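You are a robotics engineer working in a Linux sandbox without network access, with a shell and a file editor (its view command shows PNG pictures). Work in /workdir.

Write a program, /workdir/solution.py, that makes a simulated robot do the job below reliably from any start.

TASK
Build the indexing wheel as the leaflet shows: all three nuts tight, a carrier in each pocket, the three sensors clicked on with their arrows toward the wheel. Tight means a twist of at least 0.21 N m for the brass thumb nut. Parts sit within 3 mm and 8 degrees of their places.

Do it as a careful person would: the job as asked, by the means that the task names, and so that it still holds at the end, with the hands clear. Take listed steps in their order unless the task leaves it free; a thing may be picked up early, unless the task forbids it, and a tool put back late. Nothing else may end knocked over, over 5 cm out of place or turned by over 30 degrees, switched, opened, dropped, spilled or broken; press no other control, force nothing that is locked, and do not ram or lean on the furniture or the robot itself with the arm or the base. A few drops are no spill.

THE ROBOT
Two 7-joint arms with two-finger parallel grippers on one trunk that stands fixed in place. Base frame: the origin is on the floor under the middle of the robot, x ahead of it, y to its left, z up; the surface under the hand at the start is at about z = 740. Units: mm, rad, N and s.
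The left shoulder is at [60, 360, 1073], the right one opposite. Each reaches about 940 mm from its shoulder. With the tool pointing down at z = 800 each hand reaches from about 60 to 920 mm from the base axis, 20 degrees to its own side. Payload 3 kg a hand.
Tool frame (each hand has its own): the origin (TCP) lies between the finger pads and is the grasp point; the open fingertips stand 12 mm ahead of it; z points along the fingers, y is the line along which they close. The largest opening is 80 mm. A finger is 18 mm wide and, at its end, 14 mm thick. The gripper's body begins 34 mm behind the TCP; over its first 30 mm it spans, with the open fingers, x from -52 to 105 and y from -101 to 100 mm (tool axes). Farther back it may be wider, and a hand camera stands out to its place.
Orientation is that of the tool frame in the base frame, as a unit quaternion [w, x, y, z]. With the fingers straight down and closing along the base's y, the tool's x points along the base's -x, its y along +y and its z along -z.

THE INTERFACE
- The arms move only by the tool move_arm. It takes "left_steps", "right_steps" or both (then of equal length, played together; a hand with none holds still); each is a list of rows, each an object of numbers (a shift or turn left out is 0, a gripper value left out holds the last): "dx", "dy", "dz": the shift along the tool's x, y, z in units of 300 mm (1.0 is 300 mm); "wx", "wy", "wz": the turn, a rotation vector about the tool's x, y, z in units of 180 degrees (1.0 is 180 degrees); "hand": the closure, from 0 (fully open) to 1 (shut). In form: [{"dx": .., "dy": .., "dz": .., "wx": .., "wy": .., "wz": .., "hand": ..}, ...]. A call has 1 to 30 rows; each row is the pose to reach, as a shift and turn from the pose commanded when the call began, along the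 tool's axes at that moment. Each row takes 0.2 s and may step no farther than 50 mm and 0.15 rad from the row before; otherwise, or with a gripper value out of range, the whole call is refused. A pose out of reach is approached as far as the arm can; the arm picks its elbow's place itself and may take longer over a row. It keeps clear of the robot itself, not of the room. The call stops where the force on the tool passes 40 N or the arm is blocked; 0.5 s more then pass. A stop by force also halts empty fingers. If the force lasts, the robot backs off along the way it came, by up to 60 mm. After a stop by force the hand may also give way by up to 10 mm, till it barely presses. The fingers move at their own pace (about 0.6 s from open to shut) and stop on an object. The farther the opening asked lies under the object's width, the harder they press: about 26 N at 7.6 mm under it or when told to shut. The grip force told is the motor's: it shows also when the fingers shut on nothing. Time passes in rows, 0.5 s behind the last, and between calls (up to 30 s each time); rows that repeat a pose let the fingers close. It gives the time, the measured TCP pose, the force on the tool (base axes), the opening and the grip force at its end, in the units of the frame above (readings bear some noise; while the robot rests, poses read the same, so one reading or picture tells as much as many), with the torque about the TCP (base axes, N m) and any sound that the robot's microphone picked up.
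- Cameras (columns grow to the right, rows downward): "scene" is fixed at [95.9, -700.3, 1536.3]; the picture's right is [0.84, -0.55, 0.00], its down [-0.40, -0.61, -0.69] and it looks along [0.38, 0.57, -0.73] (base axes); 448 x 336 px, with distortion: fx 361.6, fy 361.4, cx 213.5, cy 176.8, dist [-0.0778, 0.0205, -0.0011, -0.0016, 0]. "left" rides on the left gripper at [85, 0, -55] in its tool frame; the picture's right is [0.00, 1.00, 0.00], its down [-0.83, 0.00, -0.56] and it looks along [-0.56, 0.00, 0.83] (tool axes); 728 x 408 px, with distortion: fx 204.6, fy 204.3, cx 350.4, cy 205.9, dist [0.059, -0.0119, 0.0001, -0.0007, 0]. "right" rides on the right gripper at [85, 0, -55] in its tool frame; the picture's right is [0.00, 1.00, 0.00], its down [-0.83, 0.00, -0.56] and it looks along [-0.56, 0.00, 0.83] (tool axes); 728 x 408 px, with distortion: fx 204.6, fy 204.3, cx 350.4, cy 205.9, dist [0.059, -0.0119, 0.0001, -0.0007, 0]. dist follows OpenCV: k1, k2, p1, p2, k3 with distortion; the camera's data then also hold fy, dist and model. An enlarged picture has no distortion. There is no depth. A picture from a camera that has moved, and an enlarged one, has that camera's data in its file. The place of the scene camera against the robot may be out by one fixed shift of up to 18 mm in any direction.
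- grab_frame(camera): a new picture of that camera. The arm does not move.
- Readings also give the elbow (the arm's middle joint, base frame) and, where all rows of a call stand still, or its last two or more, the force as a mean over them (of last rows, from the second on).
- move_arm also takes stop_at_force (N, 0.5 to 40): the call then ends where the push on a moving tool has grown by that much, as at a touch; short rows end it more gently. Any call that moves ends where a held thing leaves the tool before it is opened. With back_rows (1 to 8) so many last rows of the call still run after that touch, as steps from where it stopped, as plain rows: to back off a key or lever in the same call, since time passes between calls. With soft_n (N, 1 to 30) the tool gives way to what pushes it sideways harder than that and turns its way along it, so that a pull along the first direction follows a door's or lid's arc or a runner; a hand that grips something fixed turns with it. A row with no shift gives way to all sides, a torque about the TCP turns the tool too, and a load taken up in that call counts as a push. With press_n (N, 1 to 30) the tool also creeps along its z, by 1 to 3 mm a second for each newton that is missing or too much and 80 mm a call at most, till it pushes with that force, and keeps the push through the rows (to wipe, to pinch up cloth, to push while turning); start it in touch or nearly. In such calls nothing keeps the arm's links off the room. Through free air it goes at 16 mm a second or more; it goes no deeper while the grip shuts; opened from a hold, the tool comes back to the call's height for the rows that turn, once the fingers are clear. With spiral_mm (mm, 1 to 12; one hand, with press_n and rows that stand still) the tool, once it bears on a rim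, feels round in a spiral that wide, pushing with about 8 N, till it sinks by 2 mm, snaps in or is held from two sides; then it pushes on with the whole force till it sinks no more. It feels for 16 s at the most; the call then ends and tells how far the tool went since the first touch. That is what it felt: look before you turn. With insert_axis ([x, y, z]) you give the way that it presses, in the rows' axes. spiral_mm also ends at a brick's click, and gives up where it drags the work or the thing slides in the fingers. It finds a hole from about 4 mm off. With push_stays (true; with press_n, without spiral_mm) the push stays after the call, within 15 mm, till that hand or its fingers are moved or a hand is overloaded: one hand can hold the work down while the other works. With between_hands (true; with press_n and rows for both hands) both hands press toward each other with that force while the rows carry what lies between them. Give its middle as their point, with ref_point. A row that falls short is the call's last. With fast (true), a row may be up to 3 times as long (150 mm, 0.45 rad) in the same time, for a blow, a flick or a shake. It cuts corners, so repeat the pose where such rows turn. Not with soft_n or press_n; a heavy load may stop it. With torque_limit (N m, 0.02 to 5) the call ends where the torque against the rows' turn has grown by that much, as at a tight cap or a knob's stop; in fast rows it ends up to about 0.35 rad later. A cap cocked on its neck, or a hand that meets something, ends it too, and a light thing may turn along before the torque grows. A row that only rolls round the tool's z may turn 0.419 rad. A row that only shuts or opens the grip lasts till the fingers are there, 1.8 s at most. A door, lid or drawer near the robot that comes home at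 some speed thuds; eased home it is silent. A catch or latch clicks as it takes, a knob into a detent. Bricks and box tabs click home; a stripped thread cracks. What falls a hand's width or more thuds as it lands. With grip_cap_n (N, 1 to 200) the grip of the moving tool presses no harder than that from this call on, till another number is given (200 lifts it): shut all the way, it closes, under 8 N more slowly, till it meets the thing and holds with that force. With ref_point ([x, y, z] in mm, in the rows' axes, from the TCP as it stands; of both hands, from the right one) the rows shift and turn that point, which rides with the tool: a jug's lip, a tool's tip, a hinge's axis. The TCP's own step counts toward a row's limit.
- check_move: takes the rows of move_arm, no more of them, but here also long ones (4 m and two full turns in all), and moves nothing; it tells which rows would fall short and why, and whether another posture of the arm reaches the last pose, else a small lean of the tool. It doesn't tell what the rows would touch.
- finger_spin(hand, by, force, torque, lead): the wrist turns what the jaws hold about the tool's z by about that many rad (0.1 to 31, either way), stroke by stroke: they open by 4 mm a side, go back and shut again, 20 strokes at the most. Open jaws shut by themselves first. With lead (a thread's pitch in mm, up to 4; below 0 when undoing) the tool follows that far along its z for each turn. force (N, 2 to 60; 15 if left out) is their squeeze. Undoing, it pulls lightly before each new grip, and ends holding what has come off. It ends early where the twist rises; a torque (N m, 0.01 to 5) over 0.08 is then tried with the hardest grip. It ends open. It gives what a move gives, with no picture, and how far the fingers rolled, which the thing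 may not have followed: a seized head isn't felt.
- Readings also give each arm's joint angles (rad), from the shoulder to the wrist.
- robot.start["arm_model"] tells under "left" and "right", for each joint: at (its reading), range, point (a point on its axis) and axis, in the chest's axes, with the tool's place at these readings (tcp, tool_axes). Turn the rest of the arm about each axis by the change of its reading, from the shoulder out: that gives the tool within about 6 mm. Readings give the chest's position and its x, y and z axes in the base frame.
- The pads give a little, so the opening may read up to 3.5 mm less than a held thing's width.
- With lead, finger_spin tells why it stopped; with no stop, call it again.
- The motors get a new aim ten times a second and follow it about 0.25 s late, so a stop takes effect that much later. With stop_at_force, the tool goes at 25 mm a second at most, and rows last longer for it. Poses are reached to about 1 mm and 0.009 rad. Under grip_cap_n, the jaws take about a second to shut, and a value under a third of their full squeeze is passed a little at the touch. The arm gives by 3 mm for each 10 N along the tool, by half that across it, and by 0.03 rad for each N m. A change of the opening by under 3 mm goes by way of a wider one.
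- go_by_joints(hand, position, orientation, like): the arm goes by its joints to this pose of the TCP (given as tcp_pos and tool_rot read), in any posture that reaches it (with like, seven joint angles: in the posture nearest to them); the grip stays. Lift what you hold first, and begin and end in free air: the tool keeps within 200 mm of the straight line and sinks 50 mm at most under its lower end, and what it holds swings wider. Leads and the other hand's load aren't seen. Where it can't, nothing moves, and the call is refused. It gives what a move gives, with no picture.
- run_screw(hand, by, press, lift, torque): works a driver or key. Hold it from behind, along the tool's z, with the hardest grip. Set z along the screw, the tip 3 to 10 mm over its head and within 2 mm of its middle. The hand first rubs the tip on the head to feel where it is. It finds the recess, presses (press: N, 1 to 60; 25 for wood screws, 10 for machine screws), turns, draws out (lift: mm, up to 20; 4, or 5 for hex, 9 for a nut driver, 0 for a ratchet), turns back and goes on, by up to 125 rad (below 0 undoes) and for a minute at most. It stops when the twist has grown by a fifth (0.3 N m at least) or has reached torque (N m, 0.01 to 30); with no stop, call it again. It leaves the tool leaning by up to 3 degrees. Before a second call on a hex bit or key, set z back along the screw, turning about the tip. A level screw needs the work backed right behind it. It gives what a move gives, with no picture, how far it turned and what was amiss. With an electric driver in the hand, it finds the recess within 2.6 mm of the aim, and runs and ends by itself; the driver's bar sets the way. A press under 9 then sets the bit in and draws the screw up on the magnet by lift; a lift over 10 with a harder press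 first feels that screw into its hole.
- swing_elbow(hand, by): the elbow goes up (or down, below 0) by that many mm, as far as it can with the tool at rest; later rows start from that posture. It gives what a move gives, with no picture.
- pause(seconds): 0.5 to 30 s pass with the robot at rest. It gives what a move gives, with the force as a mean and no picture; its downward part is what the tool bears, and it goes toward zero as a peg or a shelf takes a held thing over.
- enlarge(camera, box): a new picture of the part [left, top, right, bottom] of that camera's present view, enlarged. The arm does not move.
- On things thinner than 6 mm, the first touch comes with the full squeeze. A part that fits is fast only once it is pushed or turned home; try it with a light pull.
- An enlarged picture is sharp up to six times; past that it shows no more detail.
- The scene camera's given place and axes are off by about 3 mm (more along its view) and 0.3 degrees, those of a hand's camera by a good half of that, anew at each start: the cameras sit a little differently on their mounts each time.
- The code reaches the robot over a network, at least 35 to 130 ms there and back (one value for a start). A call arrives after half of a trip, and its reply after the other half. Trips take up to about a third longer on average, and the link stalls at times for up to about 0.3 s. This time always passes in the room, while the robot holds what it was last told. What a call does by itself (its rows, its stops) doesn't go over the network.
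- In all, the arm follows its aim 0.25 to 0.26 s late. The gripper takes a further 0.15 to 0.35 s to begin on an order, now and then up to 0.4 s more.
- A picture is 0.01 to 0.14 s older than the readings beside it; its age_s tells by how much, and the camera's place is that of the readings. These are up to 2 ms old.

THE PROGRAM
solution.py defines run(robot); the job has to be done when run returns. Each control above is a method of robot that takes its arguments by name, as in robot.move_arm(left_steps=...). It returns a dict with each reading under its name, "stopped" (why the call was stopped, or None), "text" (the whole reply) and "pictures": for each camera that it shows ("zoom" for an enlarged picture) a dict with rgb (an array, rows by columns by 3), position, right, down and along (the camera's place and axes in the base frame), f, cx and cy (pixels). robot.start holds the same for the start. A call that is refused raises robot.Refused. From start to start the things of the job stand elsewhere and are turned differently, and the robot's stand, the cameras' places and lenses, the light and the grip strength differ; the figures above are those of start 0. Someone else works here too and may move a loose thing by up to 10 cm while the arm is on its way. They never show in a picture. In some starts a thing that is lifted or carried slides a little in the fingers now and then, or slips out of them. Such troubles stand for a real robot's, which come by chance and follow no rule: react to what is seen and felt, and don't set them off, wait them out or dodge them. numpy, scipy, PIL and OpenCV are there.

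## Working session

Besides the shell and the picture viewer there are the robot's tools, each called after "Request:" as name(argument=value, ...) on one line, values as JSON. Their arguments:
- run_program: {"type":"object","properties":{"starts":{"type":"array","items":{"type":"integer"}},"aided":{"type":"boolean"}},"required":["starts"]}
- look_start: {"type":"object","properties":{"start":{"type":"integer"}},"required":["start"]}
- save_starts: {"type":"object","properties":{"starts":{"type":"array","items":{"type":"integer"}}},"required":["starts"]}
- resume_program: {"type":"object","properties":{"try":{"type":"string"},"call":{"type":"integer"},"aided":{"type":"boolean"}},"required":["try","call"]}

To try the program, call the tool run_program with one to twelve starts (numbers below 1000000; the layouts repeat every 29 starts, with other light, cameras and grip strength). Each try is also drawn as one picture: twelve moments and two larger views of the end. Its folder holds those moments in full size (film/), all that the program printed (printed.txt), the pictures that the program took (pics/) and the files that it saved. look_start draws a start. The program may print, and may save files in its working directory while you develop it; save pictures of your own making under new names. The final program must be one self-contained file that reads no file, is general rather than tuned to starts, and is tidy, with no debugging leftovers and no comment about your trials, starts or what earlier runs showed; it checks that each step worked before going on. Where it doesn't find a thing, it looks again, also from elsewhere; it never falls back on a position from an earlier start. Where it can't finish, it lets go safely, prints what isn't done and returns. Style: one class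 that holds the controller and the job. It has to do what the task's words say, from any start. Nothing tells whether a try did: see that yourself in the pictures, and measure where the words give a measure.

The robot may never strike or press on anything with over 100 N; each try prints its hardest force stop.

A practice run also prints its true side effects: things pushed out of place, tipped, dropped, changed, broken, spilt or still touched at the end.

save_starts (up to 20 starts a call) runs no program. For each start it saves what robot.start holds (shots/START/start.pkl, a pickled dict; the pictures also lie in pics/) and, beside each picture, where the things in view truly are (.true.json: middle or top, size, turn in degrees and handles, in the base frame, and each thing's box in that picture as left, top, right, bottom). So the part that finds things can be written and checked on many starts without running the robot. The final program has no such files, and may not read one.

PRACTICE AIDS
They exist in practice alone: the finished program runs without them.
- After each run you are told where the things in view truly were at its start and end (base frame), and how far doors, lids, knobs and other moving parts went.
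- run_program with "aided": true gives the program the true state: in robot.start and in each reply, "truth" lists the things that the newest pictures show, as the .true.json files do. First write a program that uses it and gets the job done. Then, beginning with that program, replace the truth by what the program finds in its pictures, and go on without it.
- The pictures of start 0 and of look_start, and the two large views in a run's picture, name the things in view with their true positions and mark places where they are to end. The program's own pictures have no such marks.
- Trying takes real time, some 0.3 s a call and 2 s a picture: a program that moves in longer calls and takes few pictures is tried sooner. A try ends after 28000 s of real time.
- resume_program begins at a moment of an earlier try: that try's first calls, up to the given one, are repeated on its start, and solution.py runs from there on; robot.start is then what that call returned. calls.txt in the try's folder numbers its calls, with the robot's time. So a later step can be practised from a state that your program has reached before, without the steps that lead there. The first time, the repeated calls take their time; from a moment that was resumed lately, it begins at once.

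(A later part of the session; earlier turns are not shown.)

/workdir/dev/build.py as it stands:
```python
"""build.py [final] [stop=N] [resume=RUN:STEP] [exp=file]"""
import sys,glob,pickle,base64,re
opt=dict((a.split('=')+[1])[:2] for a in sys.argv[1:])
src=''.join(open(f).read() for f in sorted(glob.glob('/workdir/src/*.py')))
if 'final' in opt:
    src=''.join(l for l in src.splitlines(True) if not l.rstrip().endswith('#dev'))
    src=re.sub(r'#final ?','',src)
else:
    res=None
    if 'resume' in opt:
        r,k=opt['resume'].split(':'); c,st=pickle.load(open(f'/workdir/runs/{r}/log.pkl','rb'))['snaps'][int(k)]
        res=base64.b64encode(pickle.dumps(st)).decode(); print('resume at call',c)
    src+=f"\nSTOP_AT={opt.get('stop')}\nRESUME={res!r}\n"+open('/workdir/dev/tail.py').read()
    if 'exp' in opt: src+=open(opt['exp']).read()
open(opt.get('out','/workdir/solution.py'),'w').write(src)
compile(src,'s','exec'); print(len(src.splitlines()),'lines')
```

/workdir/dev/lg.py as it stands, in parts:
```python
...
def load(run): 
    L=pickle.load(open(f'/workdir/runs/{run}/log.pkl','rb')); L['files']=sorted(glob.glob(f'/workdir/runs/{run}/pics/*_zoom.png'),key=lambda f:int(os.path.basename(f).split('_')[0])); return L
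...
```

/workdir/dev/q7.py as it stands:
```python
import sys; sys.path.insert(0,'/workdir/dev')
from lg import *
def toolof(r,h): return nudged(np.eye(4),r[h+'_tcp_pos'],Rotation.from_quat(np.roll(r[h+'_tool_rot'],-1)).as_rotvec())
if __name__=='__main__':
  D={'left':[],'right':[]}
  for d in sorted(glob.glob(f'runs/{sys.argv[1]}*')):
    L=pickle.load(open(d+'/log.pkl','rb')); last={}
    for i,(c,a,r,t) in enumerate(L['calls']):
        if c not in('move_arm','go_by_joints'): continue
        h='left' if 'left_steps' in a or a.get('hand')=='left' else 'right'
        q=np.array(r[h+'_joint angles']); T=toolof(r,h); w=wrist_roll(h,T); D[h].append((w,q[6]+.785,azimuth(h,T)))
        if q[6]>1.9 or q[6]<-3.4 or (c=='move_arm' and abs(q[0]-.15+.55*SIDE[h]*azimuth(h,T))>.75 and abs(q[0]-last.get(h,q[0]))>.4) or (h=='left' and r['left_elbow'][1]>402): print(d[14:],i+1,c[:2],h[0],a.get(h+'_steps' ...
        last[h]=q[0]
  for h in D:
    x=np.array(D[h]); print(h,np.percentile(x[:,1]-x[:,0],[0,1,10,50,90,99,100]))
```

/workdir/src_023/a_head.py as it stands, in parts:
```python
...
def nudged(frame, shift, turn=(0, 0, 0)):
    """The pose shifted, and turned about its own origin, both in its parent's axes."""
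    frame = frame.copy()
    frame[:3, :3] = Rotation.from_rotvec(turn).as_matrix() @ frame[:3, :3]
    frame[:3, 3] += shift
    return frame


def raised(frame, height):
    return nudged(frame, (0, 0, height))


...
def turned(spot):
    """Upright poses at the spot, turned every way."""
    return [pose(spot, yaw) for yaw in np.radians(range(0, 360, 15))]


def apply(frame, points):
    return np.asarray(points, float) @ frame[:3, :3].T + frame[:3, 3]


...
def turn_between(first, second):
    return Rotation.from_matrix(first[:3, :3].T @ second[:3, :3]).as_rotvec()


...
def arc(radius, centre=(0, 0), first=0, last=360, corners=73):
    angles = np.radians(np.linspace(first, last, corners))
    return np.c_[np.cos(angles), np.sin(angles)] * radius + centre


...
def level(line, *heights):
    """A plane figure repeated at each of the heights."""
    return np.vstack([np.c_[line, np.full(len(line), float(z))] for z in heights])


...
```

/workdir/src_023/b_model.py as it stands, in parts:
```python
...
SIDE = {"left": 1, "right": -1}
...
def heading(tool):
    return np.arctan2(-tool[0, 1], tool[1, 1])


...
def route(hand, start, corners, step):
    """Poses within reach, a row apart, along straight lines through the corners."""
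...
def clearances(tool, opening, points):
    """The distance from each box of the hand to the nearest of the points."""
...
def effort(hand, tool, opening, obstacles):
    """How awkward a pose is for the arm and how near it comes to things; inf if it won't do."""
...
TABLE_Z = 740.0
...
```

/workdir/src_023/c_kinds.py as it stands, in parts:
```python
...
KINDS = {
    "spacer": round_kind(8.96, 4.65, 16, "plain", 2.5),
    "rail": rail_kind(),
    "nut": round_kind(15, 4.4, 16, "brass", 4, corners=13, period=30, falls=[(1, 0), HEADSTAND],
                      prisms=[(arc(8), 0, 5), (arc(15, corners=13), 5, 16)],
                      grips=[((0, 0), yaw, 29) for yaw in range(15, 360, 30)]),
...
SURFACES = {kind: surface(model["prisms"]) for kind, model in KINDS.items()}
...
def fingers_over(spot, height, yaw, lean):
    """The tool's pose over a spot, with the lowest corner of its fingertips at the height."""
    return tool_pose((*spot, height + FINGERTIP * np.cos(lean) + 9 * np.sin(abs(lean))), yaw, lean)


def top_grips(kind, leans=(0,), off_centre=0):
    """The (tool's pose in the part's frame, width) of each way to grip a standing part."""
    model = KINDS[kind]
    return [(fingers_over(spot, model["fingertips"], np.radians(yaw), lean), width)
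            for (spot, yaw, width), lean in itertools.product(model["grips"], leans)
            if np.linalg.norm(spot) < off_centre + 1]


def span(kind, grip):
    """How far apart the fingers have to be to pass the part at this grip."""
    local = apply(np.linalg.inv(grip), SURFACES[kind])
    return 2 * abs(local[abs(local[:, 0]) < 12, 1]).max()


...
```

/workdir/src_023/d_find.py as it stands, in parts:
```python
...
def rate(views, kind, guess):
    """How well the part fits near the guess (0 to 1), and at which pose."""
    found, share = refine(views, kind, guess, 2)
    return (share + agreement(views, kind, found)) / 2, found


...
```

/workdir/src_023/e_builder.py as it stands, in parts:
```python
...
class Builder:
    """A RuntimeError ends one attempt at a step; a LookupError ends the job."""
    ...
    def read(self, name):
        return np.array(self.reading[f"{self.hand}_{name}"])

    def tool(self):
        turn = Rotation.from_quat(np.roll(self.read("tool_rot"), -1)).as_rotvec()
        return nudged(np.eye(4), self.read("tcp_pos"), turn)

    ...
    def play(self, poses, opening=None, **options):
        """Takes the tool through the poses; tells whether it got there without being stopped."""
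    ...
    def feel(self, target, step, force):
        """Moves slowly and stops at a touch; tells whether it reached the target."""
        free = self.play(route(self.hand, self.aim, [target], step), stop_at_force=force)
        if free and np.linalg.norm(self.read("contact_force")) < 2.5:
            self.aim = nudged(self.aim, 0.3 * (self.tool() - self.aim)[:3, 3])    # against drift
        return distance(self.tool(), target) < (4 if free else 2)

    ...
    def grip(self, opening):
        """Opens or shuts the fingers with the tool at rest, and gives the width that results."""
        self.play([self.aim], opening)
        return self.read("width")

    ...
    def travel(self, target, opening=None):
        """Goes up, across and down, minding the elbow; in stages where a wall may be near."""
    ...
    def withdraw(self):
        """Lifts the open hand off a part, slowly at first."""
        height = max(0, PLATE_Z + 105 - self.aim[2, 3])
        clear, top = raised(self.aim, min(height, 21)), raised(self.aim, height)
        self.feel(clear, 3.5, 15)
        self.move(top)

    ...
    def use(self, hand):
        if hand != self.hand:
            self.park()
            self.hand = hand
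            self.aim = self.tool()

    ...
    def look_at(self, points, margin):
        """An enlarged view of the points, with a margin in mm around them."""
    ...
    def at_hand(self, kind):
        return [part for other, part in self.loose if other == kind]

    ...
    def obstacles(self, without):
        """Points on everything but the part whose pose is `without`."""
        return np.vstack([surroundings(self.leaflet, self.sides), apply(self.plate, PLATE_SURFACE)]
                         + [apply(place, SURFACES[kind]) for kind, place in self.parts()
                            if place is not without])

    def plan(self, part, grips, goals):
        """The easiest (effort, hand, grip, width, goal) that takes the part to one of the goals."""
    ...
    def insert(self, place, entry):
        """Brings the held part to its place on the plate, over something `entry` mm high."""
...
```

```bash
cd /workdir && cat > dev/p3.py <<'EOF'
import sys,time; sys.path.insert(0,'/workdir/dev')
from ik import *
S=load('023_start19')['snaps'][5][1]; b=Builder.__new__(Builder); vars(b).update(S); part=b.at_hand('rail')[0]; obs=b.obstacles(part); obs=obs[np.linalg.norm(obs[:,:2]-part[:2,3],axis=1)<450]
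b.loose=[e for e in b.loose if e[1] is not part]
for d in range(-240,241,20): print(d,round(b.plan(nudged(part,(0,d,0)),top_grips('rail',(0,.15,-.15,.3),40),turned((500,-350,740)))[0],1),end='; ')
print()
R=[]
for s in KINDS['rail']['face'][::2]:
  for y in range(0,360,15):
    for lean in (0,.15,.3,-.15):
      T=part@fingers_over(s[:2],10,np.radians(y),lean)
      for sg in (1,-1):
        for h in SIDE:
          n=0
          while n<300 and effort(h,nudged(T,(0,sg*n,0)),0,obs)<np.inf: n+=10
          if n: R.append((n-10,sg,h,s[:2].round().tolist(),y,lean))
for sg in (1,-1): print(*sorted([r for r in R if r[1]==sg],reverse=True)[:8],sep='\n')
print(*sorted([r for r in R if r[5]==0],reverse=True)[:5],sep='\n')
EOF
python3 dev/p3.py
```

```text
-240 4.2; -220 6.0; -200 7.9; -180 18.4; -160 inf; -140 inf; -120 inf; -100 inf; -80 inf; -60 inf; -40 inf; -20 inf; 0 inf; 20 inf; 40 inf; 60 inf; 80 inf; 100 inf; 120 inf; 140 inf; 160 inf; 180 inf; 200 inf; 220 inf; 240 inf; 
(290, 1, 'left', [0.0, 0.0], 180, 0.15)
(290, 1, 'left', [-2.0, 19.0], 180, 0.15)
(290, 1, 'left', [-2.0, -19.0], 180, 0.15)
(290, 1, 'left', [-2.0, -19.0], 165, 0.3)
(290, 1, 'left', [-9.0, -37.0], 180, 0.3)
(290, 1, 'left', [-9.0, -37.0], 180, 0.15)
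(290, 1, 'left', [-9.0, -37.0], 165, 0.3)
(290, 1, 'left', [-9.0, -37.0], 165, 0.15)
(150, -1, 'right', [-2.0, -19.0], 180, 0.15)
(150, -1, 'left', [-2.0, -19.0], 180, 0.15)
(130, -1, 'right', [0.0, 0.0], 180, 0.15)
(130, -1, 'left', [0.0, 0.0], 180, 0.15)
(110, -1, 'right', [-2.0, 19.0], 195, 0.3)
(110, -1, 'right', [-2.0, 19.0], 180, 0.15)
(110, -1, 'left', [-2.0, 19.0], 180, 0.15)
(100, -1, 'right', [-9.0, 37.0], 195, 0.3)
(30, 1, 'right', [-9.0, 37.0], 195, 0)
(30, 1, 'left', [-9.0, 37.0], 195, 0)
(30, -1, 'right', [-9.0, -37.0], 165, 0)
(30, -1, 'left', [-9.0, -37.0], 165, 0)
(20, 1, 'right', [-2.0, -19.0], 180, 0)
```

```bash
cd /workdir && cat > dev/p3.py <<'EOF'
import sys,time; sys.path.insert(0,'/workdir/dev')
from ik import *
S=load('023_start19')['snaps'][5][1]; b=Builder.__new__(Builder); vars(b).update(S); part=b.at_hand('rail')[0]; obs=b.obstacles(part); obs=obs[np.linalg.norm(obs[:,:2]-part[:2,3],axis=1)<300]
for sg in (1,-1):
  spot=arc(81,(-81,0),35*sg,35*sg,1)[0]
  for skew in range(0,46,5):
    o=[]
    for off in (0,4,8):
      best=[]
      for yaw in (-90,90):
        for lean in np.arange(-3,8)*.05:
          a=np.radians(sg*(35+skew)); sp=spot+off*sg*np.array([-np.sin(a),np.cos(a)])
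          G=fingers_over(sp,3,a+np.radians(yaw),lean); g=clearances(part@G,span('rail',G)+12,obs); best.append((g.min(),g.argmin(),yaw,lean,span('rail',G)))
      o.append('%4.1f b%d %3d %5.2f w%2.0f'%max(best))
    print(sg,skew,' | '.join(o))
EOF
python3 dev/p3.py; grep -h -o '"name": "[^"]*leaflet[^}]*' shots/19/pics/*.true.json shots/1/pics/*.true.json 2>/dev/null | head -3; python3 dev/lg.py 2 1 023_start19 1 4 5 18
```

```text
1 0  0.0 b4  90  0.35 w26 |  0.0 b4  90  0.35 w25 |  0.0 b4  90  0.35 w24
1 5  0.0 b4  90  0.35 w31 |  0.0 b4  90  0.35 w27 |  0.0 b4  90  0.35 w25
1 10  0.0 b4  90  0.35 w34 |  0.0 b4  90  0.35 w31 |  0.0 b4  90  0.35 w29
1 15  0.0 b6 -90  0.20 w31 |  0.0 b4  90  0.35 w36 |  0.0 b4  90  0.35 w31
1 20  2.0 b4 -90  0.10 w35 |  1.2 b4 -90  0.15 w29 |  0.3 b4 -90  0.20 w24
1 25  1.1 b4 -90  0.15 w37 |  1.3 b4 -90  0.15 w34 |  0.2 b4 -90  0.20 w27
1 30  1.2 b4 -90  0.15 w43 |  0.3 b4 -90  0.20 w35 |  1.6 b4 -90  0.25 w27
1 35  0.9 b9  90  0.30 w75 |  1.6 b7  90  0.25 w54 |  0.9 b6 -90  0.25 w31
1 40  3.5 b7  90 -0.15 w61 |  3.7 b6  90  0.25 w67 |  3.4 b7  90  0.15 w46
1 45  0.0 b1  90  0.35 w205 |  0.0 b1  90  0.35 w205 | 10.2 b7  90  0.05 w47
-1 0  0.0 b4  90  0.35 w23 |  0.0 b4  90  0.35 w22 |  0.0 b4  90  0.35 w22
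-1 5  0.0 b4  90  0.35 w25 |  0.0 b4  90  0.35 w24 |  0.0 b4  90  0.35 w22
-1 10  0.0 b4  90  0.35 w28 |  0.0 b4  90  0.35 w24 |  0.0 b4  90  0.35 w23
-1 15  1.1 b4  90  0.15 w30 |  0.0 b4  90  0.35 w27 |  0.0 b4  90  0.35 w23
-1 20  1.2 b4  90  0.15 w34 |  1.1 b4  90  0.15 w28 |  0.8 b7  90  0.15 w25
-1 25  1.2 b4  90  0.15 w39 |  0.4 b7  90  0.15 w32 |  0.2 b7  90  0.20 w26
-1 30  0.6 b7  90  0.15 w45 |  0.2 b7  90  0.20 w37 |  1.9 b6  90  0.25 w29
-1 35  0.5 b6 -90  0.30 w73 |  0.5 b7 -90  0.25 w57 |  0.9 b6  90  0.25 w29
-1 40  3.1 b0 -90  0.25 w192 |  2.9 b6 -90  0.25 w70 |  2.1 b7 -90  0.05 w39
-1 45  5.3 b0 -90 -0.15 w202 |  8.9 b7 -90 -0.10 w194 |  8.9 b7 -90 -0.10 w44
```

View /workdir/v/a.png

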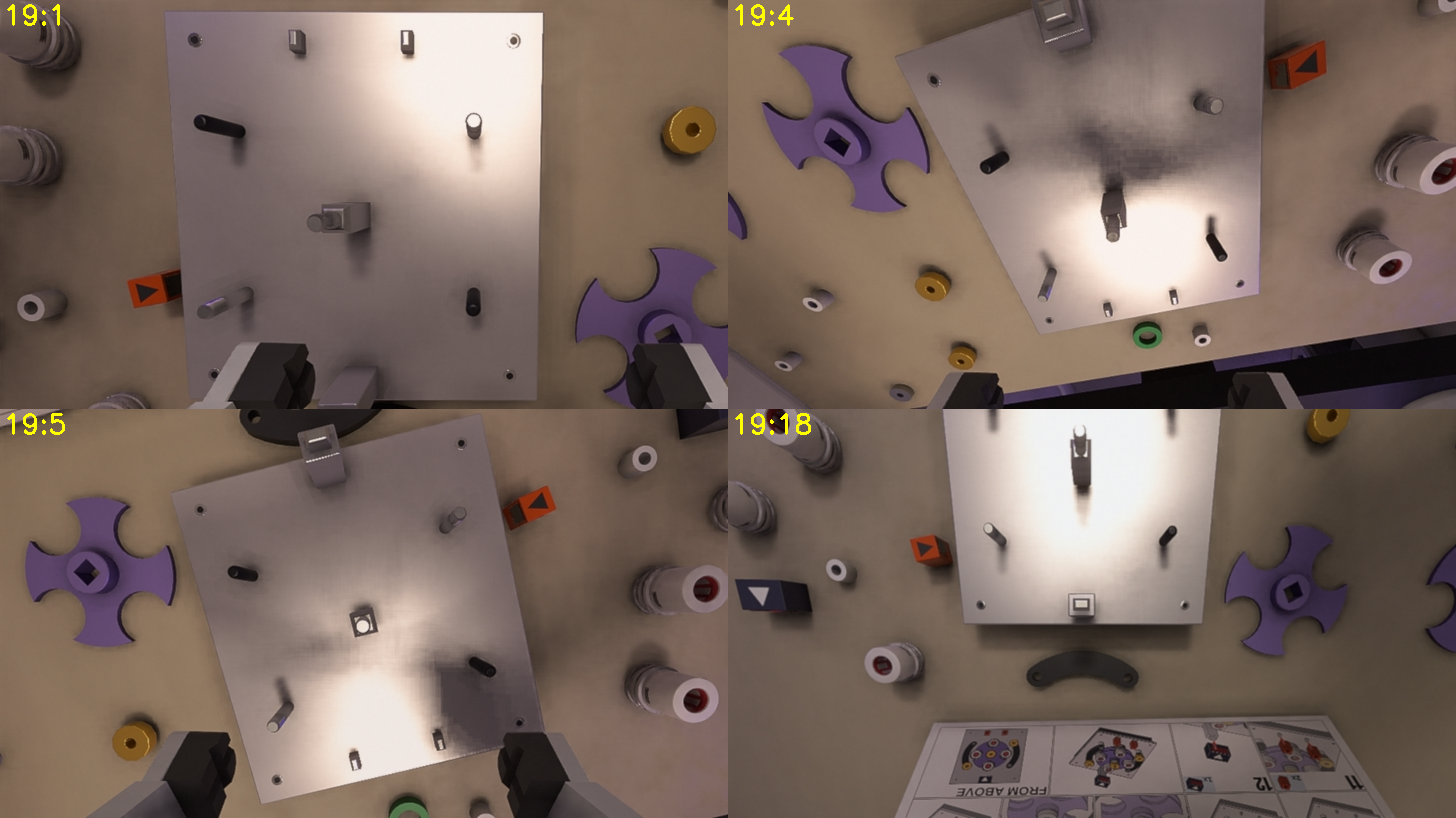

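```bash
cd /workdir && cat > dev/p3.py <<'EOF'
import sys,time; sys.path.insert(0,'/workdir/dev')
from ik import *
S=load('023_start19')['snaps'][5][1]; b=Builder.__new__(Builder); vars(b).update(S); part=b.at_hand('rail')[0]; obs=b.obstacles(part); obs=obs[np.linalg.norm(obs[:,:2]-part[:2,3],axis=1)<350]
low=KDTree(obs[obs[:,2]<770,:2])
G=[fingers_over(arc(81,(-81,0),a,a,1)[0],3,np.radians(a+y),l) for a in (-33,33) for y in (-90,90) for l in (0,.15)]
for th in range(-40,41,10):
  print(th,end=': ')
  for dy in range(-100,101,20):
    best=(99,0)
    for dx in (-10,0,10):
      P=nudged(part,(dx,dy,0),(0,0,np.radians(th))); room=low.query(apply(P,SURFACES['rail'])[:,:2])[0].min()
      if room>5: best=min(best,(min(effort(h,P@g,34,obs) for h in SIDE for g in G),room))
    print('%2.0f/%2.0f'%best,end='  ')
  print()
EOF
python3 dev/p3.py
cat > dev/x8.py <<'EOF'

def EXPERIMENT(b):
    part=b.at_hand('rail')[0]; b.use('right')
    for force,dy,turn,lean in ((5,30,0,.15),(3,-30,0,.15),(8,-30,0,.15),(5,0,.3,.15),(5,30,-.3,.15)):
        obs=b.obstacles(part)
        tools=[part@fingers_over(s[:2],10,np.radians(y),lean) for s in KINDS['rail']['face'] for y in range(0,360,5)]
        go=lambda T,s:nudged(part,(0,s*dy,0),(0,0,s*turn))@np.linalg.inv(part)@T
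        cost=lambda T:max(effort('right',go(T,s),0,obs) for s in (0,.5,1))
        T=min(tools,key=cost); print('cost',cost(T),T[:3,3],heading(T))
        if cost(T)==np.inf: continue
        b.travel(raised(T,55),0); b.feel(raised(T,5),4,6); b.feel(raised(T,-3),0.8,3)
        print('touch',b.tool()[:3,3],b.read('contact_force'))
        b.play([b.aim]*3+route(b.hand,b.aim,[go(b.aim,s) for s in np.arange(1,9)/8],5),press_n=force)
        print('drag',b.tool()[:3,3],b.read('contact_force'),b.reading['stopped'])
        b.withdraw(); b.grip(80)
        v=b.look_at(level(arc(80,part[:2,3]+(0,dy/2),corners=9),TABLE_Z),5)
        sc,found=max((rate([v],'rail',nudged(part,(0,d*dy,0),(0,0,t*turn))) for d in np.linspace(0,1,8) for t in np.linspace(0,1,5)),key=lambda o:o[0])
        print('moved',force,dy,turn,(found-part)[:2,3],turn_between(part,found)[2],sc); part[:]=found
EOF
python3 dev/build.py resume=023_start19:5 exp=dev/x8.py
```

```text
-40:  4/10  13/ 9  99/ 0  99/ 0  99/ 0  99/ 0  99/ 0  99/ 0  99/ 0  99/ 0  99/ 0  
-30:  7/10   6/ 6  99/ 0  99/ 0  99/ 0  99/ 0  99/ 0  99/ 0  99/ 0  99/ 0  99/ 0  
-20: 99/ 0   9/11  99/ 0  99/ 0  99/ 0  99/ 0  99/ 0  14/11  14/11  15/11  15/11  
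-10: 99/ 0  99/ 0  99/ 0  99/ 0  99/ 0  99/ 0  99/ 0  99/ 0  99/ 0  99/ 0  99/ 0  
0: 99/ 0  99/ 0  99/ 0  99/ 0  99/ 0  99/ 0  99/ 0  99/ 0  99/ 0  99/ 0  99/ 0  
10: 99/ 0  99/ 0  99/ 0  99/ 0  99/ 0  99/ 0  99/ 0  99/ 0  99/ 0  99/ 0  99/ 0  
20: 99/ 0  12/12  12/12  12/12  99/ 0  99/ 0  99/ 0  99/ 0  99/ 0  99/ 0  99/ 0  
30: 99/ 0  99/ 0  99/ 0  99/ 0  99/ 0  99/ 0  99/ 0  99/ 0  99/ 0  99/ 0  99/ 0  
40: 99/ 0  99/ 0  99/ 0  99/ 0  99/ 0  99/ 0  99/ 0  99/ 0  99/ 0  99/ 0   8/ 6  
resume at call 268
1525 lines
```

Request:
resume_program(try="023_start19", call=268)

```text
start 19: the program ran to its end; ended at 459 s after 50 calls; force stops 0; side effects: none; picture: runs/025_start19/film.png
truly, at the start (base frame, mm): white spacer middle [565.0, -207.0, 748.0], turned -89.0 degrees; white spacer middle [460.0, 355.0, 748.0], turned -90.0 degrees; white spacer middle [314.0, -35.0, 748.0], turned 10.0 degrees; white spacer middle [390.0, 464.0, 748.0], turned 172.0 degrees; curved guide rail middle [445.0, -440.0, 745.0], turned 64.0 degrees; curved guide rail middle [656.0, 18.0, 745.0], turned 179.0 degrees; green thrust ring middle [326.0, 25.0, 745.0], turned 168.0 degrees; purple star wheel middle [583.0, 215.0, 748.0], turned -60.0 degrees; purple star wheel middle [582.0, 410.0, 748.0], turned -76.0 degrees; steel clamp collar middle [300.0, 372.0, 744.0], turned -121.0 degrees; white test carrier middle [514.0, -280.0, 763.0], turned -137.0 degrees; white test carrier middle [390.0, -191.0, 763.0], turned 177.0 degrees; white test carrier middle [465.0, -210.0, 763.0], turned -167.0 degrees; white test carrier middle [648.0, -162.0, 763.0], turned -132.0 degrees; brass thumb nut middle [550.0, -440.0, 748.0], turned 94.0 degrees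; brass thumb nut middle [447.0, 225.0, 748.0], turned -118.0 degrees
truly, at the end (base frame, mm): white spacer middle [546.0, -47.0, 794.0], turned -61.0 degrees; white spacer middle [546.0, 87.0, 794.0], turned -67.0 degrees; white spacer middle [453.0, -46.0, 794.0], turned -53.0 degrees; white spacer middle [454.0, 86.0, 794.0], turned 56.0 degrees; curved guide rail middle [500.0, 94.0, 807.0], turned 90.0 degrees; curved guide rail middle [655.0, 15.0, 745.0], turned 174.0 degrees; green thrust ring middle [326.0, 25.0, 745.0], turned 168.0 degrees; purple star wheel middle [583.0, 215.0, 748.0], turned -60.0 degrees; purple star wheel middle [582.0, 410.0, 748.0], turned -76.0 degrees; steel clamp collar middle [300.0, 372.0, 744.0], turned -121.0 degrees; white test carrier middle [514.0, -280.0, 763.0], turned -137.0 degrees; white test carrier middle [390.0, -191.0, 763.0], turned 177.0 degrees; white test carrier middle [465.0, -210.0, 763.0], turned -167.0 degrees; white test carrier middle [648.0, -162.0, 763.0], turned -132.0 degrees; brass thumb nut middle [550.0, -440.0, 748.0], turned 94.0 degrees; brass thumb nut middle [447.0, 225.0, 748.0], turned -118.0 degrees
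cost 4.461853402834077 [657.75  55.3  763.21] -0.09985405453017404
touch [657.8  55.7 763.5] [-0.8  0.2  1.3]
drag [657.1  85.4 763.3] [ 0.3 -1.3  4.3] None
moved 5 30 0 [-0.29 23.79] 0.0021601741836554866 0.8816172382110581
cost 4.504413228158699 [657.38  79.11 763.21] -0.18496034294623498
touch [657.8  79.4 763.4] [0.1 0.1 0.6]
drag [657.2  49.8 763.2] [-1.4  0.9  4.6] None
moved 3 -30 0 [  0.54 -28.05] 0.0014804609765527615 0.8454565332677948
cost 4.1963737881878505 [657.21 -22.47 763.21] 0.16558596842918377
touch [657.3 -22.8 763.5] [-0.1 -0.2  0.2]
drag [657.4 -51.8 763.4] [-1.7  1.4  7. ] None
moved 8 -30 0 [ -0.89 -29.3 ] -0.00020262316561460146 0.8756552656979303
cost 4.842607868114069 [649.88 -33.85 763.21] -0.2709489677350136
touch [649.3 -34.5 763.6] [ 0.  -0.7 -0.1]
drag [654.8 -32.2 763.6] [-1.3  0.2  6.3] None
moved 5 0 0.3 [0.49 0.96] 0.17341104187513115 0.43223532771414325
cost 4.124894746219839 [663.02 -48.8  763.21] 0.25152792453898337
touch [663.4 -48.5 763.2] [-0.3  0.5  0.2]
drag [651.8 -21.8 763.4] [-0.2 -0.3  3.8] None
moved 5 30 -0.3 [-0.05 29.1 ] -0.2667188689543249 0.9060085291602795
fitted 5 sim 459 real 116 []
```

```bash
cd /workdir && ls && wc -l src/*.py
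```

```text
dev
pics
runs
shots
solution.py
src
src_012
src_018
src_022
src_023
start0
v
  219 src/a_head.py
  199 src/b_model.py
  136 src/c_kinds.py
  221 src/d_find.py
  688 src/e_builder.py
 1463 total
```

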